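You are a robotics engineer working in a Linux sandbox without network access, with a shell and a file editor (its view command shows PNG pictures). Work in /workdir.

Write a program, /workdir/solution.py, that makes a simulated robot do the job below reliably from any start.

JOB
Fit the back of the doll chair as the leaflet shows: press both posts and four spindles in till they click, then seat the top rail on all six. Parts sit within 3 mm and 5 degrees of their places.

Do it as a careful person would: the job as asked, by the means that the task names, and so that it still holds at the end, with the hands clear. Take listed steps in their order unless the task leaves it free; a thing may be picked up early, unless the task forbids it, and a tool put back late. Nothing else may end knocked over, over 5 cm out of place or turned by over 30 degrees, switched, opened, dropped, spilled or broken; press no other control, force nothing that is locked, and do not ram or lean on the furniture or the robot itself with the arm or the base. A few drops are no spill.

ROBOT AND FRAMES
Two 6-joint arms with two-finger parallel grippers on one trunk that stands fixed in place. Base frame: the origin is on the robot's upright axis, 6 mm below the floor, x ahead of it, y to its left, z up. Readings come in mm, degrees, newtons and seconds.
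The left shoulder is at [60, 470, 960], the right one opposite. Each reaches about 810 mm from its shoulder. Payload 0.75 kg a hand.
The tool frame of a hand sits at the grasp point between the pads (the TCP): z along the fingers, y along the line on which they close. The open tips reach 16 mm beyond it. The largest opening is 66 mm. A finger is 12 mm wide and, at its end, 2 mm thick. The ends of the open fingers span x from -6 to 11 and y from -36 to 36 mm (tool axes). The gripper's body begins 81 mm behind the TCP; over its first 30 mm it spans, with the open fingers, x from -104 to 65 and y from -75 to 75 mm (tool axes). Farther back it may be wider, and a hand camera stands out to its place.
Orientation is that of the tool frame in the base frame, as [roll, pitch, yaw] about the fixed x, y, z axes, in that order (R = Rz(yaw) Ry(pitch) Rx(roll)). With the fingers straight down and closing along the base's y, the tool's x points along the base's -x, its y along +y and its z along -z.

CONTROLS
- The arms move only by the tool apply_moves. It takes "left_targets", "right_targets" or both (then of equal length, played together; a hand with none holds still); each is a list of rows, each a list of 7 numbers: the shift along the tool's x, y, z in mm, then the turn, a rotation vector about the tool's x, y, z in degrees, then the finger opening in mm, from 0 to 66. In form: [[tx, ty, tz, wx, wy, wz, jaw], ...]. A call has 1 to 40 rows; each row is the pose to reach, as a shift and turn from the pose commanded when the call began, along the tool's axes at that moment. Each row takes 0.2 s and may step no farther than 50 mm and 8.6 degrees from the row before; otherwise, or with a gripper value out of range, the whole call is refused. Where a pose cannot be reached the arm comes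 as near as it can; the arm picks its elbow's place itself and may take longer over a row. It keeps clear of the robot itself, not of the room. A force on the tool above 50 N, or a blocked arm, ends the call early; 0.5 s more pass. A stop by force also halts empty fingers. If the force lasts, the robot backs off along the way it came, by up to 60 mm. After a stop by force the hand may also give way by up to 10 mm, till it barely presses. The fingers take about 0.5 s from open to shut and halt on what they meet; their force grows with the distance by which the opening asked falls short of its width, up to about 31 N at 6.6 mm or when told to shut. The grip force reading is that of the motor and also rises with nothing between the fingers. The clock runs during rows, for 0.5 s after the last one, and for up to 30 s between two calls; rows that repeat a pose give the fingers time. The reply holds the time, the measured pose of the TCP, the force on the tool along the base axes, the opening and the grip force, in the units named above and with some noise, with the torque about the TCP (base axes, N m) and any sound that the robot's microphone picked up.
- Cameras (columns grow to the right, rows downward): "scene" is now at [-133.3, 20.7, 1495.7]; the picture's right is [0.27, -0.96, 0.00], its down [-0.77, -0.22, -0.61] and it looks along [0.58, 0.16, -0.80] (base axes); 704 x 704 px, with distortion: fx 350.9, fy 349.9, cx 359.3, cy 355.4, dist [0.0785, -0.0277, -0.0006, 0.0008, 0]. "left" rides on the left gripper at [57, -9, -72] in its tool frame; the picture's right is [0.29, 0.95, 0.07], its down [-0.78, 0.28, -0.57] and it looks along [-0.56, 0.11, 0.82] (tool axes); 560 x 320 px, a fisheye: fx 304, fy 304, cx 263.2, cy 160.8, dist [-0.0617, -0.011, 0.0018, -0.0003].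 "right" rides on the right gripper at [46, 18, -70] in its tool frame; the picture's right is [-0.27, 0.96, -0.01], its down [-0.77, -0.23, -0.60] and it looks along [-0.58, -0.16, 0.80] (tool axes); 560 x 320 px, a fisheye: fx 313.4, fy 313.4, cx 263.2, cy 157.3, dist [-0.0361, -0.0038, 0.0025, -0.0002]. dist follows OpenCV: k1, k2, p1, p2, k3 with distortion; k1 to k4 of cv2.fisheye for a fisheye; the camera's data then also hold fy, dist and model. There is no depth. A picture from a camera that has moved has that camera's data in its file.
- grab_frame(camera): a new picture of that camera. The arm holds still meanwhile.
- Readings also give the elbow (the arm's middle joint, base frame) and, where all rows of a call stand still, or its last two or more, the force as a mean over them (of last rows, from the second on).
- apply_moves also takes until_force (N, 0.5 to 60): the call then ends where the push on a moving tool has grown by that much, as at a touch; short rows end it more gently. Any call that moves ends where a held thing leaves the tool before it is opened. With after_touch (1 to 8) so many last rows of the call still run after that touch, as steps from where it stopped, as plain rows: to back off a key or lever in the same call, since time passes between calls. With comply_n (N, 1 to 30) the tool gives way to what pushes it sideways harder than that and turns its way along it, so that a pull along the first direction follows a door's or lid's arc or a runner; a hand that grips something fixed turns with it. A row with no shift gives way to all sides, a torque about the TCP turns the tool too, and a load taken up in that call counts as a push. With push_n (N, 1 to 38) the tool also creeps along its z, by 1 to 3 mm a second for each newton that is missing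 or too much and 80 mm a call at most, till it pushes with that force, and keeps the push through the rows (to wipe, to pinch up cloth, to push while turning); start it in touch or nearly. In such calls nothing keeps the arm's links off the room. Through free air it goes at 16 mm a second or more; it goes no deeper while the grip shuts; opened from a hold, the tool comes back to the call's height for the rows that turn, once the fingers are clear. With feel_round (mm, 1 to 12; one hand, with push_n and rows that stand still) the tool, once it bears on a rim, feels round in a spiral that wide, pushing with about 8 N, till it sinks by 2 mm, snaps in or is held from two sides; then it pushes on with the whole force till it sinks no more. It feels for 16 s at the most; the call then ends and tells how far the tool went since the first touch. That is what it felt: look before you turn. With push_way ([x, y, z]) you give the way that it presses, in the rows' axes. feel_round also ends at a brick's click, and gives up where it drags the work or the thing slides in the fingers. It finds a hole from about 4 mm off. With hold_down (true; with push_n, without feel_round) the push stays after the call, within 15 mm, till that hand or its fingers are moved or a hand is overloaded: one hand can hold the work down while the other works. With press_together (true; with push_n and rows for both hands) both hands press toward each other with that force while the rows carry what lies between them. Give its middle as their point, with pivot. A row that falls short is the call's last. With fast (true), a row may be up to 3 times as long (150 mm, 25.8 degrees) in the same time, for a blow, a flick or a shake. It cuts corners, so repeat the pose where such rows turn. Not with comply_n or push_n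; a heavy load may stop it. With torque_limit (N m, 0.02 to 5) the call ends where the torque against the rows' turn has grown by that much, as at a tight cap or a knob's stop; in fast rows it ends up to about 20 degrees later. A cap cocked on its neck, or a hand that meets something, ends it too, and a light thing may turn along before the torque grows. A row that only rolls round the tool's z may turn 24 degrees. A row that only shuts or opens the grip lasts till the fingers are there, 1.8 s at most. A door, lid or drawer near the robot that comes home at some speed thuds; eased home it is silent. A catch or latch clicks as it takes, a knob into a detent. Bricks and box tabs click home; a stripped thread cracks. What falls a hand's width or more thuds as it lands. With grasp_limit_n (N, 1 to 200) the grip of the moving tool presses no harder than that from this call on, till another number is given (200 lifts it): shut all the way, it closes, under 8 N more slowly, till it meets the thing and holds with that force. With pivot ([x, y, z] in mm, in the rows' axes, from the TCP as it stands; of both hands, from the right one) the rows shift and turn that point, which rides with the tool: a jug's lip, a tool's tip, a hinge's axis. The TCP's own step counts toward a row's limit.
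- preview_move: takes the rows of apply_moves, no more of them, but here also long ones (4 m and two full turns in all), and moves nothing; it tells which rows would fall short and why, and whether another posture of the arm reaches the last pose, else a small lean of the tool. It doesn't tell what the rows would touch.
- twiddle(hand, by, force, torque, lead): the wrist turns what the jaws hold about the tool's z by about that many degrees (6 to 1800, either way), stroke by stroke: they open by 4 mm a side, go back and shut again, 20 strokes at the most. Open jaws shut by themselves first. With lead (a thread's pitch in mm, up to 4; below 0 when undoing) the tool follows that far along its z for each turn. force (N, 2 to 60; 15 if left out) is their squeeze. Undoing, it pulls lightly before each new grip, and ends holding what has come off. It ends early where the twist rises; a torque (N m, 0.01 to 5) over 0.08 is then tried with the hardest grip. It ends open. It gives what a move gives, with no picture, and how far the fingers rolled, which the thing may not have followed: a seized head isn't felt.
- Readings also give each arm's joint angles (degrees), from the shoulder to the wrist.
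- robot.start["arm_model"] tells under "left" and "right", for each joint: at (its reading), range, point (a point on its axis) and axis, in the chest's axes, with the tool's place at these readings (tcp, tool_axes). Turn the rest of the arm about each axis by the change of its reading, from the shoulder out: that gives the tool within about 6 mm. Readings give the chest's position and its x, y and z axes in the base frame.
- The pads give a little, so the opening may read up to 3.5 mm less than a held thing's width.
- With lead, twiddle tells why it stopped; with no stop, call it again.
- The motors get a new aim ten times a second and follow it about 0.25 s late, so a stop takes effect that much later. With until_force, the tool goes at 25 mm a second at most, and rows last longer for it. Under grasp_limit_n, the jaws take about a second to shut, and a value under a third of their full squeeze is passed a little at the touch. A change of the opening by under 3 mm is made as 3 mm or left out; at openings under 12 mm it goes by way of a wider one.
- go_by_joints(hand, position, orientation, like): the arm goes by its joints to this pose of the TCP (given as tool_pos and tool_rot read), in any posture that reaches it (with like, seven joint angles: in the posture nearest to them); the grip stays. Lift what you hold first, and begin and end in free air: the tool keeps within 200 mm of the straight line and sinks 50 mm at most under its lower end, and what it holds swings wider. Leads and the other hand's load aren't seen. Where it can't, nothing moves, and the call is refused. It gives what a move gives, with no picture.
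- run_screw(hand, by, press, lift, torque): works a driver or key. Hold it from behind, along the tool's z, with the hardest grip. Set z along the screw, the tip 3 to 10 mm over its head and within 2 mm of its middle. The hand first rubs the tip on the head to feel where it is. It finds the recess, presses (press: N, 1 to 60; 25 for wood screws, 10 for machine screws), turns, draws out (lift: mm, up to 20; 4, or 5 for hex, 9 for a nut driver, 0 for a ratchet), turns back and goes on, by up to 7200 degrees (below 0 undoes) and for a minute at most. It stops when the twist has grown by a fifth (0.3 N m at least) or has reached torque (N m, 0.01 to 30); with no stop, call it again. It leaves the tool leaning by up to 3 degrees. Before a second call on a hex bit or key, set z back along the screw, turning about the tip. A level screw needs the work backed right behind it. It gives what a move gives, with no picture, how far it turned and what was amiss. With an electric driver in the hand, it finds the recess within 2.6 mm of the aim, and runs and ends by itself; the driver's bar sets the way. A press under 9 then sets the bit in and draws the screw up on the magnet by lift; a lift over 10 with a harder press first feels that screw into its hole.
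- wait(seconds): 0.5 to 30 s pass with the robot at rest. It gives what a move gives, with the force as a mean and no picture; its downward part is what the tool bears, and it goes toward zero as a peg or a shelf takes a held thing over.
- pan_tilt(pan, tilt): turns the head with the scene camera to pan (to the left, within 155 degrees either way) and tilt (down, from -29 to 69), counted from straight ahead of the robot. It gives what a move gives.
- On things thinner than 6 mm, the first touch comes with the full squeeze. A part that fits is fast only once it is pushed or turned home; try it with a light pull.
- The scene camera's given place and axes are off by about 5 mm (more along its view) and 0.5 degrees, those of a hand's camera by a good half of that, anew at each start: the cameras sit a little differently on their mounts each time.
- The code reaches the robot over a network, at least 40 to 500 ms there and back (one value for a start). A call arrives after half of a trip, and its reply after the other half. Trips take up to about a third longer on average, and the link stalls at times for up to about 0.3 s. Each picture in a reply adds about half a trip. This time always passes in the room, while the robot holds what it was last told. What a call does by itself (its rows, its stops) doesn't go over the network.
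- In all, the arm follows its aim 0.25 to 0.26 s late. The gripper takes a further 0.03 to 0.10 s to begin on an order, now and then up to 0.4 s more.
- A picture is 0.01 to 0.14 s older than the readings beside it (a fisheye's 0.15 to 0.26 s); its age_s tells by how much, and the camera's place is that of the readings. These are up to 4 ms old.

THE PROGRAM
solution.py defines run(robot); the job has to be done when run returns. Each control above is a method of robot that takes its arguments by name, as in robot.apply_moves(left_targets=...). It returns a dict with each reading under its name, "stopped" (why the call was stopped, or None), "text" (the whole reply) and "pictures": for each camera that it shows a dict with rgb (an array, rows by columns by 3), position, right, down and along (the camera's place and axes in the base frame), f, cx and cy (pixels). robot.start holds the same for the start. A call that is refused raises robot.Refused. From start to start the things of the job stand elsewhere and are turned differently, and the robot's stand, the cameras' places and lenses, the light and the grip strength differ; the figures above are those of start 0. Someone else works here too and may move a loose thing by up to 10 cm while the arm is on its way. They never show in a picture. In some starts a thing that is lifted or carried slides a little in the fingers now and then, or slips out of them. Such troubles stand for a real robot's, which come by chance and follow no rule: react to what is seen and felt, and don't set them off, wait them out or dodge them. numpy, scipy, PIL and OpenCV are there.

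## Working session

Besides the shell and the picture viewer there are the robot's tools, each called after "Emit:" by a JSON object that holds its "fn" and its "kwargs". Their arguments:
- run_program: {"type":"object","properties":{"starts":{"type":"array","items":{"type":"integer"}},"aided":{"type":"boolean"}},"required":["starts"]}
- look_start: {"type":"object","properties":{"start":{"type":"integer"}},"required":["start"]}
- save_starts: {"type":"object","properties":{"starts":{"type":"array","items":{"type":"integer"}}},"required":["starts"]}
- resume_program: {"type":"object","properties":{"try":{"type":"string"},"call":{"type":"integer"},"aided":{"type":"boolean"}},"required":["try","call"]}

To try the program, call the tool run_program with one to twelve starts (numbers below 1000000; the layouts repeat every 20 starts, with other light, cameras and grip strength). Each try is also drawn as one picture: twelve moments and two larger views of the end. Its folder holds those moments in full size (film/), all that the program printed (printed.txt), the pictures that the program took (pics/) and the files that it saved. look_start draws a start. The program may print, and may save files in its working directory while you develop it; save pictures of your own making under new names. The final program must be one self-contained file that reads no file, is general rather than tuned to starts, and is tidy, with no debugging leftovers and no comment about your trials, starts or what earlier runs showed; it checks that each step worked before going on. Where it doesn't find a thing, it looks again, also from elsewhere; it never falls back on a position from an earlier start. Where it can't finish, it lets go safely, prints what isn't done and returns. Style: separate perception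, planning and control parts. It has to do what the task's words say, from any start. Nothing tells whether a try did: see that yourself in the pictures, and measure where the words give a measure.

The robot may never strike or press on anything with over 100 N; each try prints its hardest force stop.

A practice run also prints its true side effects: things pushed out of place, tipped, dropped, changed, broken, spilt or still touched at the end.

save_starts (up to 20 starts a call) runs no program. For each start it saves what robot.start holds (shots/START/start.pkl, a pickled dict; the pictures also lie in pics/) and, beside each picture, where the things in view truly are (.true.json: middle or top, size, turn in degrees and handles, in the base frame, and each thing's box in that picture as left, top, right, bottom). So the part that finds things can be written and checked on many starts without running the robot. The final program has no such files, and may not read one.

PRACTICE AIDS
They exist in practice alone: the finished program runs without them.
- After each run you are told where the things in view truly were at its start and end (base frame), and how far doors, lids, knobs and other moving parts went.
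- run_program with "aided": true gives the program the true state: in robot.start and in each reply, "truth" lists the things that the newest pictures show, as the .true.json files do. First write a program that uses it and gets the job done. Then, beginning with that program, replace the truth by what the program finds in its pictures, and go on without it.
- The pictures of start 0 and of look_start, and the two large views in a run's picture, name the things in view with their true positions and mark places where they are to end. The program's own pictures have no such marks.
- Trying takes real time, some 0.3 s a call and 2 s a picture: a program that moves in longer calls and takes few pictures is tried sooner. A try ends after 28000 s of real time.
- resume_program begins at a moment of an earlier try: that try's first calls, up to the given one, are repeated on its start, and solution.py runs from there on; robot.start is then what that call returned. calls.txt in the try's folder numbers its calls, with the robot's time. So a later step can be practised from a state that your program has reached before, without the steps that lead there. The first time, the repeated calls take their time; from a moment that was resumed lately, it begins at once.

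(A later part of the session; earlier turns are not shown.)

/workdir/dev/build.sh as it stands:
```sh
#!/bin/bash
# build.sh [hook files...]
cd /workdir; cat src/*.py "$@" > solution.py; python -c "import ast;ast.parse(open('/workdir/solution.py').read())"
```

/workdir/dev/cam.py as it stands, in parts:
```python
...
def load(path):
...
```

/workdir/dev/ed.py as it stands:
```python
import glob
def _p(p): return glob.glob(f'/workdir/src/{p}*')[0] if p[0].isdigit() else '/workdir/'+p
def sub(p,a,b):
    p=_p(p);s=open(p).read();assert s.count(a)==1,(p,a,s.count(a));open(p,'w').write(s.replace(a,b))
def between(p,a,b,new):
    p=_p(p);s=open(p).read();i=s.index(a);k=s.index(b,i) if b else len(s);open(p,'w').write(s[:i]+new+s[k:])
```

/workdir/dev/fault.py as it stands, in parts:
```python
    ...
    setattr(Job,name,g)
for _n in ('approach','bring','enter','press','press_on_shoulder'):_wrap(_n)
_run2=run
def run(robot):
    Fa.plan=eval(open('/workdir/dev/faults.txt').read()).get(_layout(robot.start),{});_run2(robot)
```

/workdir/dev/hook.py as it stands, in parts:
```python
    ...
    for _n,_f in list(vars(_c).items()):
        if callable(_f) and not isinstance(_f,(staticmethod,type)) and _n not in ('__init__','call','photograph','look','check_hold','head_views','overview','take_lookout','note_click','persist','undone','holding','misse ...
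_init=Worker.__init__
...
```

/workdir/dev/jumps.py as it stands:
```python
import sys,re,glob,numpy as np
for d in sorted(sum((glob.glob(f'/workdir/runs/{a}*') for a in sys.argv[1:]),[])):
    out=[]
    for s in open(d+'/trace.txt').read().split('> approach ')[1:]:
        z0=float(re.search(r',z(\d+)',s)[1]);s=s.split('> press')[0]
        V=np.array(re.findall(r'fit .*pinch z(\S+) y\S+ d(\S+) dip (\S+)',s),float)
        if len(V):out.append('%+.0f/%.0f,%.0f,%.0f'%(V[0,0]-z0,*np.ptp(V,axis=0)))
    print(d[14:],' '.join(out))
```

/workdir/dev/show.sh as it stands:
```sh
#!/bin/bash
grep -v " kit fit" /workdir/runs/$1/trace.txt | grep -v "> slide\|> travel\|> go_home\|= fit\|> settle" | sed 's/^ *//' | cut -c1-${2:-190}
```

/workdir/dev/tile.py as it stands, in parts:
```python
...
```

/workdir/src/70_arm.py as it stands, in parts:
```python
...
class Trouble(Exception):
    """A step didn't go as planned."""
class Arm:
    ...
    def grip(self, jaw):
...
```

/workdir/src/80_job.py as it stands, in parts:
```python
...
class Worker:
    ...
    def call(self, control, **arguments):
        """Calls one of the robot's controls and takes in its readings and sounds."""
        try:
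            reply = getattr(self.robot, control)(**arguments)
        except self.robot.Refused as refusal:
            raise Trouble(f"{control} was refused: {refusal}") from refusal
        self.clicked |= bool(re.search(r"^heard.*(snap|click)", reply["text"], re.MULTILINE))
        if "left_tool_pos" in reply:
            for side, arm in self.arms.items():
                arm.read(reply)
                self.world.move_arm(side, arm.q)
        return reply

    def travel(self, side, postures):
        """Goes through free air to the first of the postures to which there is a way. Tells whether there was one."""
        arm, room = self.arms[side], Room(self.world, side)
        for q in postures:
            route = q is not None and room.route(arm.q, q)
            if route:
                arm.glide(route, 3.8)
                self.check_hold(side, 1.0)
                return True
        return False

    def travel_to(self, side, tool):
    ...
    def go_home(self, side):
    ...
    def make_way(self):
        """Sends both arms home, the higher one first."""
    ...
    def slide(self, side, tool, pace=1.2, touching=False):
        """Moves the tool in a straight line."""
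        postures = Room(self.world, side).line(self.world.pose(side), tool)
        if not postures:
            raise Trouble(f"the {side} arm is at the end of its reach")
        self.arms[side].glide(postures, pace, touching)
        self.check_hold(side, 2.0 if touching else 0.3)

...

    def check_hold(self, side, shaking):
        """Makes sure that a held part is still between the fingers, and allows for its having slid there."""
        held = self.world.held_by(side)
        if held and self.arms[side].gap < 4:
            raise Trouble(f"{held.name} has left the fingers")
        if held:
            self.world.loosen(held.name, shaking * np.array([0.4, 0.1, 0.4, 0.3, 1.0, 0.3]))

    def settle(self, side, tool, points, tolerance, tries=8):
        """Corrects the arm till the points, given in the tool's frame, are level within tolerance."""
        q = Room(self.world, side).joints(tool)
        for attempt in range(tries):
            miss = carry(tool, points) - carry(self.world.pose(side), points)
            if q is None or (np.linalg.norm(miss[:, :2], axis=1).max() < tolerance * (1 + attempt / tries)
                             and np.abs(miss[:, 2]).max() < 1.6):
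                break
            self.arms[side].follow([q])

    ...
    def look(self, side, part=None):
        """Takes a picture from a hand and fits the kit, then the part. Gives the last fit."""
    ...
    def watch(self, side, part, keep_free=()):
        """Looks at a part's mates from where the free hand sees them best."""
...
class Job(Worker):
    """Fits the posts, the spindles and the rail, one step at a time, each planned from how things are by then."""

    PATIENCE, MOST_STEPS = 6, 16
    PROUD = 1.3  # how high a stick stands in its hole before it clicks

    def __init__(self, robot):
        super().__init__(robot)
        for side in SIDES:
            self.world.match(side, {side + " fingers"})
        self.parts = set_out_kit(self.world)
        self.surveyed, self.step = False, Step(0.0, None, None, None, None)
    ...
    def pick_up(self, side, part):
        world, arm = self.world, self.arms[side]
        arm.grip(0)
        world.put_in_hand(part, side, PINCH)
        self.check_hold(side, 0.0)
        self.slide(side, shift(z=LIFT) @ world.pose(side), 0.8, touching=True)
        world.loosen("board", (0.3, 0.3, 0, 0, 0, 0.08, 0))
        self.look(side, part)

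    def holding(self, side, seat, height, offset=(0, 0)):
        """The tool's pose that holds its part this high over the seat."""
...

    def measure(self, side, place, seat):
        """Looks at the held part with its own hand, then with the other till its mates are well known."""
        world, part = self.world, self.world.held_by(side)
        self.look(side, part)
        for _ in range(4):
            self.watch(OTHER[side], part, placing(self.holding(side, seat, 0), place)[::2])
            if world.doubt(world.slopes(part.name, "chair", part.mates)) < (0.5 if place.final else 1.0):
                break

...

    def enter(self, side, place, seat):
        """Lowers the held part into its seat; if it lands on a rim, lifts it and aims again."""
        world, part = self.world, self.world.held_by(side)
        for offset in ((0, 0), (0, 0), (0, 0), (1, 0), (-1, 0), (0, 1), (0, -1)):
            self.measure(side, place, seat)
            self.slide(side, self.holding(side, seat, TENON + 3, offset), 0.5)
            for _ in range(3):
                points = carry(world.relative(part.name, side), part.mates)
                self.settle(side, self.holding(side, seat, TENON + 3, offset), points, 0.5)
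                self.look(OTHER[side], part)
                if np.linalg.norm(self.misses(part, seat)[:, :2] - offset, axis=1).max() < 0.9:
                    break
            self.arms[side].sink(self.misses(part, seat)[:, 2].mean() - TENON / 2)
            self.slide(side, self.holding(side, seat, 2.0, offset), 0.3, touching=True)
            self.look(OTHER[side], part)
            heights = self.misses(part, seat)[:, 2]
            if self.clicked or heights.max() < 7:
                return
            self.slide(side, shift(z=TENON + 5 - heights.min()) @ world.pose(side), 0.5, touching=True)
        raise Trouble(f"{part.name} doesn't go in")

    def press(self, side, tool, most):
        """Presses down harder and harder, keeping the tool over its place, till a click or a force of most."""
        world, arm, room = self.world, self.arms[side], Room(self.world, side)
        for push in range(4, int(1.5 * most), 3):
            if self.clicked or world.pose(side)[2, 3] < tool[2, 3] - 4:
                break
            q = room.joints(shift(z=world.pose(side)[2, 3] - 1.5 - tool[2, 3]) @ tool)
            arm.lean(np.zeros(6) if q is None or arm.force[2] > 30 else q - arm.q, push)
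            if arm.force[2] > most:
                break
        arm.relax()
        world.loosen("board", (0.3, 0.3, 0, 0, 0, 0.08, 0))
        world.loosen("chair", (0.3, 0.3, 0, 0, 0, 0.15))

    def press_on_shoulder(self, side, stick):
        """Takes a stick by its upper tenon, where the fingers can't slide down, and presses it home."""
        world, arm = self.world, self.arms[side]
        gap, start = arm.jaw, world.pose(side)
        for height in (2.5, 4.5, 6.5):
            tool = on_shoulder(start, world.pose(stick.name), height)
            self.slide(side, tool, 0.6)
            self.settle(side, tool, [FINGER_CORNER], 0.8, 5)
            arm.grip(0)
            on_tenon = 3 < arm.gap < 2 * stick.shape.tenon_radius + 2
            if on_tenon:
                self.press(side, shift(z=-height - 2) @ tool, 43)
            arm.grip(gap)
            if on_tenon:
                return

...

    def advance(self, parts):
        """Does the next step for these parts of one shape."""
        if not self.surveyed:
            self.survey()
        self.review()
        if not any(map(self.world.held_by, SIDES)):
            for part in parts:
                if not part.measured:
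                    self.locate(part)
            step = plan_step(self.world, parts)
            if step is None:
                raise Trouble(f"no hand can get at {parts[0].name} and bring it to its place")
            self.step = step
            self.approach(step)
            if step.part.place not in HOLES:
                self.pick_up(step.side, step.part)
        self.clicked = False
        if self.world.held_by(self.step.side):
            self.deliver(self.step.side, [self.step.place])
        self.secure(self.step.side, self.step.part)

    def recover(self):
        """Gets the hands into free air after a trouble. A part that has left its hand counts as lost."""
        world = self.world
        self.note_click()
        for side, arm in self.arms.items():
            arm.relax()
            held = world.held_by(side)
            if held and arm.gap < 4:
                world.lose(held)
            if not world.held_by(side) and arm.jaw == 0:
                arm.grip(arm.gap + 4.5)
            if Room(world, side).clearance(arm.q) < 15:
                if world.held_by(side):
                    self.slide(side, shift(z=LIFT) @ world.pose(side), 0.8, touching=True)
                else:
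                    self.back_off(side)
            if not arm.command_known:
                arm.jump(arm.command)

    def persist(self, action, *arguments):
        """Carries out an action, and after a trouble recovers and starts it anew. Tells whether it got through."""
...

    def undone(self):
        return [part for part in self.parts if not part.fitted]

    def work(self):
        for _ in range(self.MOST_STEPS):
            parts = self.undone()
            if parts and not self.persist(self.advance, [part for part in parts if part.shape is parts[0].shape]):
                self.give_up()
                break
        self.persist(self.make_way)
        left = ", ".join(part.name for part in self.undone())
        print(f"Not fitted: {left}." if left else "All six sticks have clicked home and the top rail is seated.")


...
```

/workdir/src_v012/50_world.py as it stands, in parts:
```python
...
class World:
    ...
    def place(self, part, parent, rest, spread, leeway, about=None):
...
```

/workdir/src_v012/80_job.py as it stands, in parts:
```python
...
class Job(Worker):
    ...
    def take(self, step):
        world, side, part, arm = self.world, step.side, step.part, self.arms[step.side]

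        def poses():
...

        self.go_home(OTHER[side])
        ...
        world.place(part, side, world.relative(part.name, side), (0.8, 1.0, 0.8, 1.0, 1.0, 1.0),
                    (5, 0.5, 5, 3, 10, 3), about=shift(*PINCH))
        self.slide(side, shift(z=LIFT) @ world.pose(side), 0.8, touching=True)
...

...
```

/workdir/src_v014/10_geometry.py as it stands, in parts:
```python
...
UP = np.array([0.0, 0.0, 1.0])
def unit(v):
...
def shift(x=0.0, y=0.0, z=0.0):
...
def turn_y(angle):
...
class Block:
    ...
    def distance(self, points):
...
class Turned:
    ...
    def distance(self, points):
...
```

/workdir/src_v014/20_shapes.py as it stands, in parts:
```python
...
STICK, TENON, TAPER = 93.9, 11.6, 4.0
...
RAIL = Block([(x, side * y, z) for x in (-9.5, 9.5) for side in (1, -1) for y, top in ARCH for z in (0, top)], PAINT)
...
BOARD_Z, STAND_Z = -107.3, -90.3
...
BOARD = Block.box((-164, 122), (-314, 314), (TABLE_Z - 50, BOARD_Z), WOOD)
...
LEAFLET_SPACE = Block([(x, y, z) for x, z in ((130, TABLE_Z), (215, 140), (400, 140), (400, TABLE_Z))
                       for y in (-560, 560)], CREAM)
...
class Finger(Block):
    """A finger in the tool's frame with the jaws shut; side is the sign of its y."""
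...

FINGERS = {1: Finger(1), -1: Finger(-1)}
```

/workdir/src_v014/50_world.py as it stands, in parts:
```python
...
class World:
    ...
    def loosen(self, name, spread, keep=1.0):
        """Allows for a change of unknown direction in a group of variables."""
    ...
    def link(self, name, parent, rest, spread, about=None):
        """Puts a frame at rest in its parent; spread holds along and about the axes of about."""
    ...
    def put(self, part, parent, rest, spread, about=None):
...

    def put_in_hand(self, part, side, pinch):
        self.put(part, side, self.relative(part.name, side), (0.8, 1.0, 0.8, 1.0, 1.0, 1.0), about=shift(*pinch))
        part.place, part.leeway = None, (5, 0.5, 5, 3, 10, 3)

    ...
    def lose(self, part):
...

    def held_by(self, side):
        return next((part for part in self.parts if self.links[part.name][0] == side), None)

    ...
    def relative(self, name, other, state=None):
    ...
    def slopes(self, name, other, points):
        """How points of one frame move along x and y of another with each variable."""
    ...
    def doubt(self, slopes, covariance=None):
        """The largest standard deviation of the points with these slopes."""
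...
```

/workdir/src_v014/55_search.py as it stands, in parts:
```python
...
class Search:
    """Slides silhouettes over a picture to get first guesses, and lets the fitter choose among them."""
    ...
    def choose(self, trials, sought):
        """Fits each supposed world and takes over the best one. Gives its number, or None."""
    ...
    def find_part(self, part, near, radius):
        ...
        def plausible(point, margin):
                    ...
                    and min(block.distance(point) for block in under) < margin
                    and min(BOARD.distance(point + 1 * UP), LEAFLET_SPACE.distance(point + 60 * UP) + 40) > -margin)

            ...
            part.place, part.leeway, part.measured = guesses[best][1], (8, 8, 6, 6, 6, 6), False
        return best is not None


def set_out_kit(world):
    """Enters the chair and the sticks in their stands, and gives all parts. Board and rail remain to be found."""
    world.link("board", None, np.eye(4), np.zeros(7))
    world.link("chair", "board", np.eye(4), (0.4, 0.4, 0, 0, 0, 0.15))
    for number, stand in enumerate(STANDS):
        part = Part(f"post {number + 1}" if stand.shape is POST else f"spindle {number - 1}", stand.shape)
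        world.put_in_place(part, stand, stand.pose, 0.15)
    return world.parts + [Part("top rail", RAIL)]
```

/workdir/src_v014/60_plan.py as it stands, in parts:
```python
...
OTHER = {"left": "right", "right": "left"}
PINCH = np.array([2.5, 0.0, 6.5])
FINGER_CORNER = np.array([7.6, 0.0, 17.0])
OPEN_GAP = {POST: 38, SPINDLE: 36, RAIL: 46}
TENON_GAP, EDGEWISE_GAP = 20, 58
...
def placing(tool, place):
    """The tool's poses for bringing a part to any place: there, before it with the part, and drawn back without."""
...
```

View /workdir/v/a.png

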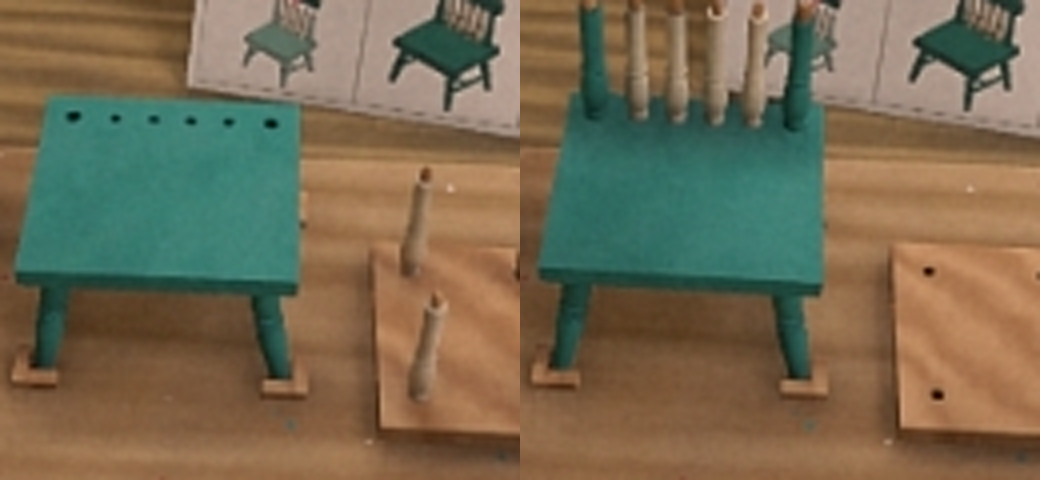

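```bash
cd /workdir && cat > /tmp/e3.py <<'EOF'
import sys;sys.path.insert(0,'/workdir/dev')
from ed import *
sub('55','world.link("chair", "board", np.eye(4), (0.4, 0.4, 0, 0, 0, 0.15))','world.link("chair", "board", np.eye(4), (0.4, 0.4, 0, 0, 0, 0.15), about=shift(z=BOARD_Z))')
sub('80','world.loosen("chair", (0.3, 0.3, 0, 0, 0, 0.15))','world.loosen("chair", (0.3, 0.3, 0.1, 0.06, 0.06, 0.15))')
sub('80','@ tool, 43)','@ tool, 40)')
sub('55','min(BOARD.distance(point + 1 * UP), LEAFLET_SPACE.distance(point + 60 * UP) + 40) > -margin)','min(BOARD.distance(point + UP), LEAFLET_SPACE.distance(point + 30 * UP)) > -margin)')
sub('55','''        return best is not None

''','''        return best is not None

    def find_held(self, part):
        """Finds a part that has slid or swung far between the fingers of this camera's hand. Tells whether it did."""
        pose, trials = self.world.relative(part.name, self.camera), []
        lengthwise = unit(pose[:3, 1 if part.shape is RAIL else 2])
        for swing, slid in itertools.product(range(-75, 76, 25), range(-45, 46, 15)):
            guess = shift(*PINCH) @ turn_y(swing) @ shift(*(slid * lengthwise - PINCH)) @ pose
            trials.append(copy.copy(self.world))
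            trials[-1].put(part, self.camera, guess, part.leeway, about=shift(*PINCH))
        return self.choose(trials, {part.name}) is not None

''')
sub('60','''PINCH = np.array([2.5, 0.0, 6.5])
FINGER_CORNER = np.array([7.6, 0.0, 17.0])
''','')
sub('20','''FINGERS = {1: Finger(1), -1: Finger(-1)}
''','''FINGERS = {1: Finger(1), -1: Finger(-1)}
PINCH = np.array([2.5, 0.0, 6.5])  # where the pads hold a part
FINGER_CORNER = np.array([7.6, 0.0, 17.0])  # the lowest point of dipped fingers
''')
sub('50','def put_in_hand(self, part, side, pinch):','def put_in_hand(self, part, side):')
sub('50','about=shift(*pinch))','about=shift(*PINCH))')
sub('50','''    def held_by(self, side):''','''    def shake(self, side, amount):
        """Allows for a held part's having slid between the fingers."""
        if part := self.held_by(side):
            self.loosen(part.name, amount * np.array([0.4, 0.1, 0.4, 0.3, 1.0, 0.3]))

    def held_by(self, side):''')
sub('80','''        world.put_in_hand(part, side, PINCH)
        self.check_hold(side, 0.0)
''','''        world.put_in_hand(part, side)
''')
sub('80','self.check_hold(side, 1.0)','self.world.shake(side, 1.0)')
sub('80','self.check_hold(side, 2.0 if touching else 0.3)','self.world.shake(side, 2.0 if touching else 0.3)')
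between('80','    def check_hold(self','    def settle(','')
sub('80','''        """Calls one of the robot's controls and takes in its readings and sounds."""
''','''        """Calls one of the robot's controls, unless a part has been dropped, and takes in readings and sounds."""
        self.check_holds()
''')
sub('80','''    def travel(self, side, postures):''','''    def check_holds(self):
        for side, arm in self.arms.items():
            if arm.gap < 4 and (part := self.world.held_by(side)):
                self.world.lose(part)
                raise Trouble(f"{part.name} is not between the fingers")

    def travel(self, side, postures):''')
between('80','    def measure(self','    def enter(','''    def watch_held(self, side, place, seat):
        """Looks at the held part with the other hand, which keeps out of its way to the seat."""
        return self.watch(OTHER[side], self.world.held_by(side), placing(self.holding(side, seat, 0), place)[::2])

    def check_grasp(self, side, place, seat):
        """Sees how the part sits between the fingers, with the other hand's help if need be."""
        part = self.world.held_by(side)
        if self.look(side, part) is False and not any(self.watch_held(side, place, seat) for _ in range(3)):
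            part.measured = False
            raise Trouble(f"{part.name} has shifted between the fingers")

    def measure(self, side, place, seat):
        """Looks at the held part from several sides, till its mates are well known against the chair."""
        world, part = self.world, self.world.held_by(side)
        self.check_grasp(side, place, seat)
        for _ in range(4):
            self.watch_held(side, place, seat)
            if world.doubt(world.slopes(part.name, "chair", part.mates)) < (0.5 if place.final else 1.0):
                break

    def bring(self, side, place, seat):
        """Carries the held part to just over its seat."""
        self.go_home(OTHER[side])
        self.travel_to(side, placing(self.holding(side, seat, 0), place)[1])
        self.check_grasp(side, place, seat)
        self.slide(side, self.holding(side, seat, TENON + 8))

''')
sub('80','''        world, part = self.world, self.world.held_by(side)
        plan = (''','''        world, part = self.world, self.world.held_by(side)
        if not part.measured:
            self.make_way()
            self.look(side)
            part.measured = Search(world, side).find_held(part)
        plan = (''')
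sub('80','''    def advance(self, parts):
        """Does the next step for these parts of one shape."""
''','''    def undone(self):
        return [part for part in self.parts if not part.fitted]

    def advance(self):
        """Does the next step for the kind of part whose turn it is."""
        parts = [part for part in self.undone() if part.shape is self.undone()[0].shape]
''')
sub('80','''    def undone(self):
        return [part for part in self.parts if not part.fitted]

    def work(self):
        for _ in range(self.MOST_STEPS):
            parts = self.undone()
            if parts and not self.persist(self.advance, [part for part in parts if part.shape is parts[0].shape]):
''','''    def work(self):
        for _ in range(self.MOST_STEPS):
            if self.undone() and not self.persist(self.advance):
''')
sub('80','''after a trouble. A part that has left its hand counts as lost."""''','''after a trouble."""''')
sub('80','''            held = world.held_by(side)
            if held and arm.gap < 4:
                world.lose(held)
''','')
sub('80','''arm.jaw == 0:
                arm.grip(arm.gap + 4.5)''','''arm.jaw == 0:
                arm.grip(arm.gap + 8)''')
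sub('80','PATIENCE, MOST_STEPS = 6, 16','PATIENCE, MOST_STEPS = 7, 16')
EOF
python /tmp/e3.py && sed -i "s/'check_hold'/'check_holds','watch_held'/" dev/hook.py && cat > dev/faults.txt <<'EOF'
{8:{'bring4':('drop',)},
 11:{'enter2':('drop',)},
 0:{'bring3':('drop',)},
 4:{'bring1':('slide',(20,0,-20,0,35,0)),'enter8':('drop',)},
 9:{'check_grasp7':('drop',)},
 2:{'check_grasp1':('drop',)}}
EOF
sed -i "s/for _n in ('approach','bring'/for _n in ('check_grasp','approach','bring'/" dev/fault.py; dev/build.sh dev/hook.py dev/fault.py
```

```text
(no output)
```

Emit:
{"fn": "run_program", "kwargs": {"starts": [8,11,0,4,9,2], "aided": true}}

```text
start 8: the program ran to its end; ended at 557 s after 285 calls; force stops 0; side effects: none; picture: runs/017_start8/film.png
truly, at the start (base frame, mm): top rail middle [413.0, 329.0, 786.0], turned -8.0 degrees; back post middle [284.0, 353.0, 832.0], turned -149.0 degrees; back post middle [296.0, 273.0, 832.0], turned 75.0 degrees; spindle middle [350.0, -83.0, 832.0], turned -53.0 degrees; spindle middle [361.0, -162.0, 832.0], turned -151.0 degrees; spindle middle [448.0, -68.0, 832.0], turned 136.0 degrees; spindle middle [460.0, -147.0, 832.0], turned -180.0 degrees; doll chair middle [413.0, 99.0, 822.0], turned -81.0 degrees; chair work board middle [393.0, 96.0, 764.0], turned -81.0 degrees
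truly, at the end (base frame, mm): top rail middle [471.0, 107.0, 997.0], turned -82.0 degrees; back post middle [481.0, 40.0, 927.0], turned -90.0 degrees; back post middle [461.0, 175.0, 927.0], turned 120.0 degrees; spindle middle [476.0, 69.0, 927.0], turned -52.0 degrees; spindle middle [469.0, 120.0, 927.0], turned -109.0 degrees; spindle middle [473.0, 95.0, 927.0], turned 114.0 degrees; spindle middle [465.0, 146.0, 927.0], turned -130.0 degrees; doll chair middle [413.0, 99.0, 822.0], turned -81.0 degrees; chair work board middle [394.0, 96.0, 764.0], turned -81.0 degrees
Trouble: post 1 has shifted between the fingers.
All six sticks have clicked home and the top rail is seated.
END calls 285 t 557.2 cpu 67

start 11: the program ran to its end; ended at 646 s after 302 calls; force stops 0; side effects: none; picture: runs/017_start11/film.png
truly, at the start (base frame, mm): top rail middle [458.0, 314.0, 786.0], turned 94.0 degrees; back post middle [328.0, 349.0, 830.0], turned 19.0 degrees; back post middle [331.0, 272.0, 830.0], turned -50.0 degrees; spindle middle [347.0, -75.0, 830.0], turned -71.0 degrees; spindle middle [351.0, -152.0, 830.0], turned 24.0 degrees; spindle middle [444.0, -71.0, 830.0], turned -93.0 degrees; spindle middle [447.0, -148.0, 830.0], turned -51.0 degrees; doll chair middle [426.0, 93.0, 820.0], turned -87.0 degrees; chair work board middle [407.0, 92.0, 765.0], turned -87.0 degrees
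truly, at the end (base frame, mm): top rail middle [483.0, 95.0, 989.0], turned 92.0 degrees; back post middle [485.0, 30.0, 922.0], turned 69.0 degrees; back post middle [480.0, 161.0, 922.0], turned -38.0 degrees; spindle middle [484.0, 58.0, 922.0], turned -74.0 degrees; spindle middle [482.0, 108.0, 922.0], turned 42.0 degrees; spindle middle [483.0, 83.0, 922.0], turned -111.0 degrees; spindle middle [481.0, 133.0, 922.0], turned -8.0 degrees; doll chair middle [427.0, 93.0, 821.0], turned -87.0 degrees; folded teal t-shirt middle [436.0, -605.0, 776.0]; chair work board middle [407.0, 92.0, 765.0], turned -87.0 degrees; folded teal t-shirt middle [437.0, -596.0, 756.0]
All six sticks have clicked home and the top rail is seated.
END calls 302 t 646.4 cpu 72

start 0: the program ran to its end; ended at 697 s after 294 calls; force stops 0; side effects: none; picture: runs/017_start0/film.png
truly, at the start (base frame, mm): top rail middle [431.0, 339.0, 785.0], turned 84.0 degrees; back post middle [310.0, 364.0, 829.0], turned 92.0 degrees; back post middle [330.0, 290.0, 829.0], turned -105.0 degrees; spindle middle [417.0, -43.0, 829.0], turned 3.0 degrees; spindle middle [436.0, -117.0, 829.0], turned 164.0 degrees; spindle middle [509.0, -18.0, 829.0], turned 107.0 degrees; spindle middle [528.0, -92.0, 829.0], turned 23.0 degrees; doll chair middle [459.0, 136.0, 819.0], turned -75.0 degrees; folded teal t-shirt middle [597.0, -523.0, 775.0]; folded teal t-shirt middle [605.0, -522.0, 756.0]; chair work board middle [440.0, 132.0, 764.0], turned -75.0 degrees
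truly, at the end (base frame, mm): top rail middle [513.0, 150.0, 987.0], turned 105.0 degrees; back post middle [529.0, 87.0, 920.0], turned 150.0 degrees; back post middle [496.0, 213.0, 920.0], turned -32.0 degrees; spindle middle [522.0, 114.0, 920.0], turned 5.0 degrees; spindle middle [509.0, 162.0, 920.0], turned -175.0 degrees; spindle middle [516.0, 138.0, 920.0], turned 84.0 degrees; spindle middle [503.0, 186.0, 920.0], turned 72.0 degrees; doll chair middle [459.0, 136.0, 820.0], turned -75.0 degrees; chair work board middle [440.0, 132.0, 764.0], turned -75.0 degrees
Trouble: spindle 1 has shifted between the fingers.
All six sticks have clicked home and the top rail is seated.
END calls 294 t 697.1 cpu 80

start 4: the program ran to its end; ended at 828 s after 315 calls; force stops 0; side effects: none; picture: runs/017_start4/film.png
truly, at the start (base frame, mm): top rail middle [473.0, 282.0, 773.0], turned -100.0 degrees; back post middle [362.0, 331.0, 819.0], turned -57.0 degrees; back post middle [357.0, 252.0, 819.0], turned 16.0 degrees; spindle middle [331.0, -104.0, 819.0], turned -24.0 degrees; spindle middle [325.0, -183.0, 819.0], turned -179.0 degrees; spindle middle [430.0, -111.0, 819.0], turned 138.0 degrees; spindle middle [424.0, -191.0, 819.0], turned 70.0 degrees; doll chair middle [432.0, 58.0, 809.0], turned -94.0 degrees; chair work board middle [412.0, 59.0, 752.0], turned -94.0 degrees
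truly, at the end (base frame, mm): top rail middle [473.0, 282.0, 773.0], turned -100.0 degrees; back post middle [385.0, 326.0, 822.0], turned -4.0 degrees; back post middle [357.0, 252.0, 819.0], turned 16.0 degrees; spindle middle [331.0, -104.0, 819.0], turned -24.0 degrees; spindle middle [325.0, -183.0, 819.0], turned -179.0 degrees; spindle middle [430.0, -111.0, 819.0], turned 138.0 degrees; spindle middle [424.0, -191.0, 819.0], turned 70.0 degrees; doll chair middle [432.0, 58.0, 809.0], turned -94.0 degrees
Trouble: post 1 has shifted between the fingers.
Trouble: post 1 has shifted between the fingers.
Trouble: post 1 has shifted between the fingers.
Trouble: post 1 is not where it was.
Trouble: post 1 is not to be seen.
Trouble: post 1 is not to be seen.
Trouble: post 1 is not to be seen.
Trouble: post 1 is not to be seen.
Trouble: post 1 is not to be seen.
Trouble: post 1 is not to be seen.
Not fitted: post 1, post 2, spindle 1, spindle 2, spindle 3, spindle 4, top rail.
END calls 315 t 828.3 cpu 95

start 9: the program ran to its end; ended at 656 s after 322 calls; force stops 0; side effects: none; picture: runs/017_start9/film.png
truly, at the start (base frame, mm): top rail middle [450.0, 289.0, 786.0], turned 87.0 degrees; back post middle [322.0, 334.0, 831.0], turned -154.0 degrees; back post middle [337.0, 258.0, 831.0], turned 124.0 degrees; spindle middle [402.0, -83.0, 831.0], turned 143.0 degrees; spindle middle [417.0, -159.0, 831.0], turned 67.0 degrees; spindle middle [497.0, -65.0, 831.0], turned 156.0 degrees; spindle middle [511.0, -141.0, 831.0], turned 113.0 degrees; doll chair middle [456.0, 94.0, 820.0], turned -79.0 degrees; chair work board middle [438.0, 91.0, 765.0], turned -79.0 degrees; folded teal t-shirt middle [585.0, -576.0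, 776.0]; folded teal t-shirt middle [592.0, -572.0, 756.0]
truly, at the end (base frame, mm): top rail middle [512.0, 104.0, 989.0], turned 101.0 degrees; back post middle [524.0, 40.0, 922.0], turned -96.0 degrees; back post middle [499.0, 169.0, 922.0], turned 147.0 degrees; spindle middle [505.0, 142.0, 922.0], turned 168.0 degrees; spindle middle [509.0, 117.0, 922.0], turned 121.0 degrees; spindle middle [519.0, 68.0, 922.0], turned 74.0 degrees; spindle middle [514.0, 92.0, 922.0], turned 62.0 degrees; doll chair middle [457.0, 94.0, 821.0], turned -79.0 degrees
All six sticks have clicked home and the top rail is seated.
END calls 322 t 655.6 cpu 76

start 2: the program ran to its end; ended at 633 s after 336 calls; force stops 0; side effects: none; picture: runs/017_start2/film.png
truly, at the start (base frame, mm): top rail middle [419.0, 337.0, 781.0], turned -74.0 degrees; back post middle [292.0, 363.0, 827.0], turned 136.0 degrees; back post middle [300.0, 284.0, 827.0], turned -44.0 degrees; spindle middle [339.0, -71.0, 827.0], turned 161.0 degrees; spindle middle [347.0, -150.0, 827.0], turned -19.0 degrees; spindle middle [437.0, -61.0, 827.0], turned -69.0 degrees; spindle middle [446.0, -140.0, 827.0], turned -119.0 degrees; doll chair middle [409.0, 106.0, 817.0], turned -84.0 degrees; chair work board middle [390.0, 104.0, 759.0], turned -84.0 degrees
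truly, at the end (base frame, mm): top rail middle [467.0, 112.0, 990.0], turned -84.0 degrees; back post middle [474.0, 45.0, 921.0], turned 176.0 degrees; back post middle [460.0, 179.0, 921.0], turned 29.0 degrees; spindle middle [471.0, 74.0, 921.0], turned 155.0 degrees; spindle middle [465.0, 125.0, 921.0], turned 1.0 degrees; spindle middle [468.0, 99.0, 921.0], turned -92.0 degrees; spindle middle [463.0, 151.0, 921.0], turned -78.0 degrees; doll chair middle [409.0, 106.0, 817.0], turned -84.0 degrees; chair work board middle [390.0, 104.0, 759.0], turned -84.0 degrees; folded teal t-shirt middle [430.0, -609.0, 770.0]
Trouble: post 1 has shifted between the fingers.
Trouble: stopped in row 7 (left hand): the held thing left the tool; the commanded pose is now the measured one.
Trouble: top rail is not between the fingers.
All six sticks have clicked home and the top rail is seated.
END calls 336 t 633.2 cpu 80
```

```bash
cd /workdir && grep -H FAULT runs/017*/trace.txt; dev/show.sh 017_start2 230 | awk '/> approach Step\(top/,0' | grep -v "^= \|> watch\|> measure" | sed 's/pinch//; s/(0\..s)//' | head -n 64
```

```text
runs/017_start0/trace.txt:      FAULT bring ('drop',)
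runs/017_start11/trace.txt:      FAULT enter ('drop',)
runs/017_start2/trace.txt:        FAULT check_grasp ('drop',)
runs/017_start4/trace.txt:      FAULT bring ('slide', (20, 0, -20, 0, 35, 0))
runs/017_start8/trace.txt:        FAULT check_grasp ('drop',)
runs/017_start9/trace.txt:        FAULT check_grasp ('drop',)
> approach Step(top rail,C,left,z27 y0 d66 c2.0) [#273 t515]
#274 l 2 t 516.6 F [0.55, 0.2, 1.19] gap 45.5 z 905.1  
#275 l 21 t 521.4 F [-10.0, 1.4, 2.4] gap 45.5 z 860.7  
#276 left top rail fit 104/110 s20.0 err [ 3.  -3.1  0.6] tilt 0.3/0 miss [[-33.7, 218.4, -201.6], [-11.3, 220.4, -201.5]] lean [-0.2  0. ] doubt 0.86 
#277 l 13 t 525.1 F [-0.2, 0.8, 5.5] gap 45.5 z 800.5  
#278 left kit None board [414.7 102.5 873.6] 6.2 1.0408 chair [0.  0.8 0.1] err [ 3.8 -2.8  1. ] 
#278 left top rail fit 201/204 s0.2 err [ 3.6 -4.3  0.1] tilt 0.8/0 miss [[-33.6, 217.2, -202.0], [-11.3, 219.1, -202.0]] lean [0.9 0.2] doubt 2.94 
#279 l 7 t 527.5 F [-9.8, 2.3, 4.3] gap 45.5 z 793.6  
#280 l 2 t 528.5 F [2.6, -1.0, 3.8] gap 45.5 z 793.5  
> pick_up left top rail [#280 t528]
#281 l 2 t 529.6 F [3.24, -0.53, 3.99] gap 18.9 z 793.3  
#282 l 11 t 532.4 F [-1.0, 1.0, -9.3] gap 18.9 z 831.2  
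#283 left kit None board [414.7 102.5 873.6] 6.2 1.0408 chair [0.  0.8 0.1] err [ 3.8 -2.8  1. ] 
#283 left top rail fit 89/120 s16.0 err [ 3.6 -4.3  1.2] tilt 0.5/0  z47.0 y-0.3 d-0.5 dip 65.5 0.0 miss [[-32.6, 217.5, -184.2], [-11.8, 219.2, -185.1]] lean [ 0.4 -0.3] doubt 3.45 
> deliver left C [#283 t532]
> bring left C [53.7  0.  93.9] [#283 t532]
#284 l 23 t 535.6 F [-0.6, -1.0, -0.4] gap 0.0 z 954.6 stopped in row 7 (left hand): the held thing left the tool; the commanded pose is now the measured one ['stopped in row 7 (left hand): the held thing left the tool; the comman
!! Trouble('stopped in row 7 (left hand): the held thing left the tool; the commanded pose is now the measured one')
> recover [#284 t536]
!! Trouble('top rail is not between the fingers')
> recover [#284 t536]
#285 l 3 t 536.8 F [-0.82, -0.23, -0.48] gap 0.0 z 954.6  
#286 l 2 t 538.0 F [0.0, 0.02, 0.78] gap 7.9 z 954.6  
#287 l 0 t 538.7 F [-0.7, -0.3, -1.3] gap 7.9 z 954.6  
#288 r 3 t 539.9 F [-3.82, -1.41, -0.5] gap 66.0 z 1108.4  
> advance [#288 t540]
> review [#288 t540]
#289 scene check 7 fit 326/379 s16.8
> spot_loose_parts [#289 t540]
> find_part top rail [414.7, 102.5, 873.6] 450 [#289 t540]
> locate top rail [#289 t540]
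> peer_at [434.5, 332.3, 781.8] [#289 t540]
#290 l 2 t 542.2 F [-2.19, 0.02, -2.36] gap 65.8 z 954.6  
#291 l 17 t 546.2 F [9.5, -3.4, -1.0] gap 65.8 z 910.2  
> inspect left top rail [434.5, 332.3, 781.8] 40 [#291 t546]
> find_part top rail [434.5, 332.3, 781.8] 40 [#292 t546]
> peer_at [434.5, 333.2, 781.9] [#292 t546]
#293 l 15 t 551.6 F [-9.3, 0.0, -1.1] gap 65.8 z 904.5  
#294 left top rail fit 181/187 s2.2 err [ 2.4 -3.4  0.8] tilt 0.2/0 miss [[-20.6, 216.9, -201.5], [-1.2, 218.4, -201.5]] lean [0.3 0. ] doubt 0.99 
> approach Step(top rail,C,left,z27 y0 d66 c2.0) [#294 t552]
#295 l 2 t 553.5 F [-8.8, -0.64, -1.88] gap 45.8 z 904.7  
#296 l 15 t 557.1 F [-10.1, 2.1, 1.8] gap 45.8 z 859.6  
#297 left top rail fit 121/126 s2.7 err [ 2.5 -3.4  0.7] tilt 0.3/0 miss [[-20.4, 216.7, -201.7], [-1.0, 218.2, -201.7]] lean [0.3 0. ] doubt 0.88 
#298 l 11 t 560.4 F [-8.5, 2.5, 4.3] gap 45.8 z 802.5  
#299 left kit None board [414.6 102.8 873.8] 6.2 1.0408 chair [0.  0.9 0.1] err [ 3.7 -2.4  1.2] 
#299 left top rail fit 186/190 s3.3 err [ 2.7 -3.5  0.7] tilt 0.4/0 miss [[-20.3, 216.6, -201.9], [-1.0, 218.0, -201.7]] lean [0.4 0.2] doubt 0.87 
#300 l 7 t 562.6 F [-9.2, 2.6, 4.2] gap 45.8 z 793.9  
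> pick_up left top rail [#300 t563]
#301 l 2 t 563.8 F [-5.34, 1.69, 3.8] gap 18.9 z 794.3  
#302 l 11 t 566.5 F [-1.3, 1.6, -9.6] gap 18.9 z 830.2  
#303 left kit None board [414.6 102.8 873.7] 6.2 1.0408 chair [-0.   0.9  0.1] err [ 3.7 -2.5  1.2] 
#303 left top rail fit 100/120 s3.9 err [ 3.  -3.1  0.2] tilt 0.6/0  z28.1 y0.1 d-1.2 dip 66.1 0.6 miss [[-18.8, 216.8, -167.2], [0.3, 218.2, -166.2]] lean [0.3 0.5] doubt 1.32 
> deliver left C [#303 t566]
> bring left C [53.7  0.  93.9] [#303 t566]
#304 l 23 t 572.3 F [-14.2, 10.4, -7.6] gap 18.9 z 1038.8  
> check_grasp left C [53.7  0.  93.9] [#304 t572]
#305 left top rail fit 90/120 s0.7 err [ 3.  -2.9 -0.3] tilt 0.7/0  z32.1 y0.2 d-1.2 dip 66.8 0.7 miss [[0.4, 14.8, 30.0], [-0.5, 14.9, 31.4]] lean [0.3 0.6] doubt 3.42 
#306 l 7 t 574.7 F [-12.4, 10.2, -5.3] gap 18.9 z 1027.5  
> enter left C [53.7  0.  93.9] [#306 t575]
> check_grasp left C [53.7  0.  93.9] [#306 t575]
#307 left top rail fit 86/116 s0.1 err [ 3.9 -1.9  0.2] tilt 0.6/1  z32.1 y0.2 d-1.6 dip 67.1 0.8 miss [[0.8, 0.4, 18.9], [-0.4, 0.5, 20.4]] lean [0.2 0.6] doubt 2.91 
#308 r 21 t 580.7 F [-8.4, -13.5, -1.9] gap 66.0 z 1011.7  
#309 right top rail fit 122/126 s6.8 err [ 4.  -2.5  1.3] tilt 0.1/1  z31.7 y0.1 d-0.8 dip 66.5 0.7 miss [[0.0, 0.4, 21.0], [-0.5, 0.4, 20.7]] lean [-0.  -0.1] doubt 0.68 
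#310 r 13 t 586.2 F [0.3, -0.3, -7.3] gap 66.0 z 1083.2  
```

```bash
cd /workdir && python dev/jumps.py 016 017; dev/show.sh 017_start2 200 | grep -B14 -m1 "> approach Step(top" | cut -c1-180; grep "#27[0-6] .* kit" runs/017_start2/trace.txt; cd runs/017_start2; python /workdir/dev/tile.py 2 0.5 o278_left.jpg o283_left.jpg o303_left.jpg o305_left.jpg; python - <<'EOF'
import pickle
L=pickle.load(open('log.pkl','rb'))
for e in L:
    if e[1]=='apply_moves' and e[0] in (281,282,284,301,302,304):print(e[0],e[3]['left_grip_force'],e[3]['left_finger_gap'])
EOF
```

```text
016_start0 -0/0,2,2 -2/1,2,3 -1/0,0,0
016_start11 -0/1,1,2 -0/1,0,2 -1/3,1,2 +0/0,1,1 +0/0,1,2 +0/0,0,1 +2/0,0,0 +0/3,4,1
016_start7 -0/0,0,0
016_start8 +0/1,0,2 -1/2,2,9 -0/1,0,1 +0/1,0,1 -2/1,0,2 -2/1,0,1 +0/1,2,0
017_start0 -0/0,2,3 -1/1,2,3 -1/34,2,6 -0/1,1,1 -1/0,1,2 -2/2,1,1 -0/0,0,0
017_start11 -1/1,1,2 -1/11,1,8 -2/1,2,10 +0/2,0,1 -1/0,1,2 -0/0,0,1 +5/2,7,1
017_start2 +0/23,3,1 -0/1,2,2 +0/1,0,2 -1/1,0,1 -0/0,0,1 -0/0,1,2 +20/0,0,0 +1/4,1,1
017_start4 +1/38,25,22
017_start8 -1/21,1,2 -1/0,1,1 -1/0,1,2 +1/1,0,0 -2/1,1,1 -1/0,0,0 +1/0,0,1
017_start9 +0/1,1,2 -0/1,1,2 -2/1,0,2 -1/19,6,35 -2/0,0,2 -1/1,0,2 -0/5,4,2
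= True
#269 l 2 t 501.9 F [5.72, -7.42, -2.87] gap 65.6 z 1006.1  
#270 l 30 t 508.5 F [11.1, -2.4, -3.5] gap 65.6 z 909.7  
= True
= left
> inspect left top rail [421.9, 332.0, 781.8] 40 [#270 t508]
> find_part top rail [421.9, 332.0, 781.8] 40 [#271 t508]
= True
> peer_at [422.1, 334.2, 781.8] [#271 t508]
#272 l 19 t 514.8 F [2.2, -1.0, 2.5] gap 65.6 z 905.1  
= True
= left
#273 left top rail fit 164/166 s0.8 err [ 3.2 -2.9  0.7] tilt 0.2/0 miss [[-34.0, 218.6, -201.4], [-11.6, 220.6, -201.5]] lean [0.2 0. ] doubt 1.00 (0.0s)
= True
> approach Step(top rail,C,left,z27 y0 d66 c2.0) [#273 t515]
        #271 left kit fit 132/138 s3.8 board [414.8 102.4 873.6] 6.2 1.0410 chair [0.  0.8 0. ] err [ 3.9 -2.9  1. ] (0.1s)
        #273 left kit fit 35/45 s0.5 board [414.9 102.4 873.7] 6.1 1.0410 chair [0.  0.8 0.1] err [ 4.  -2.9  1. ] (0.2s)
      #276 left kit fit 76/106 s1.5 board [414.8 102.5 873.7] 6.2 1.0410 chair [0.  0.9 0.1] err [ 3.9 -2.7  1. ] (0.3s)
281 32.8 18.9
282 32.9 18.9
284 23.9 0.0
301 33.2 18.9
302 33.1 18.9
304 32.9 18.9
```

View /workdir/v/a.png

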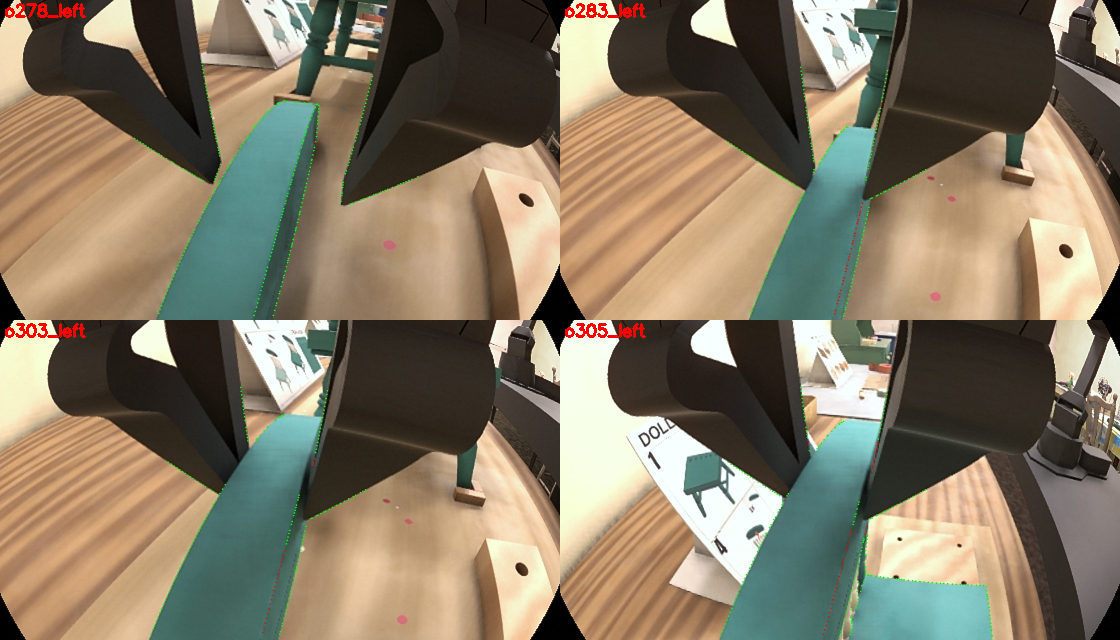

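```bash
cd /workdir && sed 's/^ *//' runs/017_start4/trace.txt | awk '/FAULT/,/not to be seen/' | grep -v "^= \|> watch\|> measure\|> travel\|> go_home\|^#[0-9]* [lr] \|> slide\| kit fit\|> settle" | sed 's/pinch//; s/(0\..s)//; s/lean.*//' | cut -c1-150 | head -n 64
```

```text
FAULT bring ('slide', (20, 0, -20, 0, 35, 0))
> bring left h5 [ 53.7 -64.8   0. ] [#18 t45]
> check_grasp left h5 [ 53.7 -64.8   0. ] [#19 t52]
#20 left kit None board [427.8  59.3 867.1] -4.3 1.0348 chair [0.6 0.1 0.2] err [-5.3  1.5  2.1] 
#20 left post 1 False err [-29.6  21.6  -9.2] tilt 0.5/36  z68.4 y0.4 d-26.7 dip 20.2 1.3 miss [[-50.8, 26.0, 34.0]] 
#22 right post 1 False err [-28.9  21.9  -9.3] tilt 0.5/36  z68.4 y0.4 d-26.7 dip 20.2 1.3 miss [[-51.5, 26.1, 34.0]] 
#24 right post 1 False err [-28.6  22.1  -9.3] tilt 0.5/36  z68.4 y0.4 d-26.7 dip 20.2 1.3 miss [[-51.5, 26.2, 34.0]] 
#26 right post 1 False err [-28.5  22.2  -9.3] tilt 0.5/36  z68.4 y0.4 d-26.7 dip 20.2 1.3 miss [[-51.7, 26.3, 34.0]] 
!! Trouble('post 1 has shifted between the fingers')
> recover [#26 t69]
> advance [#28 t72]
> review [#28 t72]
#29 scene check 6 fit 282/294 s2.7
> spot_loose_parts [#29 t72]
#29 scene check 1 None
> deliver left h5 [#29 t72]
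> make_way [#29 t72]
> find_held post 1 [#32 t83]
> bring left s0 [-87.3 257.5 -90.3] [#32 t83]
> check_grasp left s0 [-87.3 257.5 -90.3] [#33 t91]
#34 left post 1 False err [-24.1   6.7 -40.2] tilt 0.2/15  z98.1 y-2.9 d-24.1 dip 70.5 0.8 miss [[-0.6, -0.2, 36.1]] 
#36 right post 1 False err [-23.1   7.4 -40.5] tilt 0.2/15  z98.1 y-2.9 d-24.1 dip 70.5 0.8 miss [[-1.0, -0.3, 36.5]] 
#38 right post 1 False err [-23.5   7.4 -40.6] tilt 0.2/15  z98.1 y-2.9 d-24.1 dip 70.5 0.8 miss [[-0.9, -0.3, 36.3]] 
#40 right post 1 False err [-23.5   7.5 -40.6] tilt 0.2/15  z98.1 y-2.9 d-24.1 dip 70.5 0.8 miss [[-1.1, -0.4, 36.3]] 
!! Trouble('post 1 has shifted between the fingers')
> recover [#40 t105]
> advance [#42 t107]
> review [#42 t107]
#43 scene check 6 fit 207/226 s1.8
> spot_loose_parts [#43 t107]
#43 scene check 1 fit 113/125 s1.7
> deliver left h5 [#43 t107]
> make_way [#43 t107]
> find_held post 1 [#46 t117]
> bring left s0 [-87.3 257.5 -90.3] [#46 t117]
> check_grasp left s0 [-87.3 257.5 -90.3] [#47 t125]
#48 left post 1 False err [-23.2   7.5 -40. ] tilt 0.1/18  z97.0 y-3.3 d-25.0 dip 73.4 -0.6 miss [[0.5, -0.2, 36.8]] 
#50 right post 1 False err [-23.2   7.5 -40.2] tilt 0.1/18  z96.9 y-3.3 d-25.0 dip 73.4 -0.6 miss [[0.4, -0.2, 36.8]] 
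#52 right post 1 False err [-23.3   7.5 -40.2] tilt 0.1/18  z96.9 y-3.3 d-25.0 dip 73.4 -0.6 miss [[0.3, -0.2, 36.7]] 
#54 right post 1 False err [-23.2   7.5 -40.2] tilt 0.1/18  z96.9 y-3.3 d-25.0 dip 73.4 -0.6 miss [[0.2, -0.3, 36.8]] 
!! Trouble('post 1 has shifted between the fingers')
> recover [#54 t138]
> advance [#56 t141]
> review [#56 t141]
#57 scene check 6 fit 203/222 s1.7
> spot_loose_parts [#57 t141]
#57 scene check 1 fit 112/125 s1.8
> deliver left h5 [#57 t141]
> make_way [#57 t141]
> find_held post 1 [#60 t151]
> bring left s0 [-87.3 257.5 -90.3] [#60 t151]
> check_grasp left s0 [-87.3 257.5 -90.3] [#61 t158]
#62 left post 1 fit 22/43 s0.2 err [-23.1   6.9 -39.3] tilt 1.7/20  z94.9 y-3.5 d-25.9 dip 77.1 -1.7 miss [[3.3, -0.6, 37.5]] 
> enter left s0 [-87.3 257.5 -90.3] [#63 t161]
> check_grasp left s0 [-87.3 257.5 -90.3] [#63 t161]
#64 left post 1 fit 22/42 s0.1 err [-23.4   7.1 -38.3] tilt 0.6/21  z94.7 y-3.5 d-26.1 dip 77.4 -1.7 miss [[0.9, -0.3, 20.3]] 
#66 right post 1 False err [-23.4   7.3 -38.5] tilt 0.6/21  z94.7 y-3.5 d-26.1 dip 77.4 -1.7 miss [[0.7, -0.4, 20.2]] 
#68 right post 1 False err [-23.5   7.1 -38.3] tilt 0.6/21  z94.7 y-3.5 d-26.1 dip 77.4 -1.7 miss [[0.7, -0.4, 20.2]] 
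#70 right post 1 False err [-23.5   7.1 -38.3] tilt 0.6/21  z94.7 y-3.5 d-26.1 dip 77.4 -1.7 miss [[0.7, -0.4, 20.2]] 
#72 right post 1 False err [-23.7   6.9 -38. ] tilt 0.5/21  z94.7 y-3.5 d-26.1 dip 77.4 -1.7 miss [[0.6, -0.6, 20.1]] 
#75 right post 1 False err [-23.9   6.8 -38.6] tilt 0.2/22  z94.7 y-3.5 d-26.1 dip 77.4 -1.7 miss [[-0.4, 0.1, 14.8]] 
SINK left 9.0 [-5.3  1.9 -9. ] [ 0.05  1.58  0.1  -0.1  -0.06  0.08]
#78 right post 1 False err [-24.3   7.6 -38.3] tilt 0.0/22  z94.7 y-3.5 d-26.1 dip 77.4 -1.7 miss [[1.5, -1.0, 3.5]] 
> press left [386.2 328.2 877. ] 6 [#78 t189]
```

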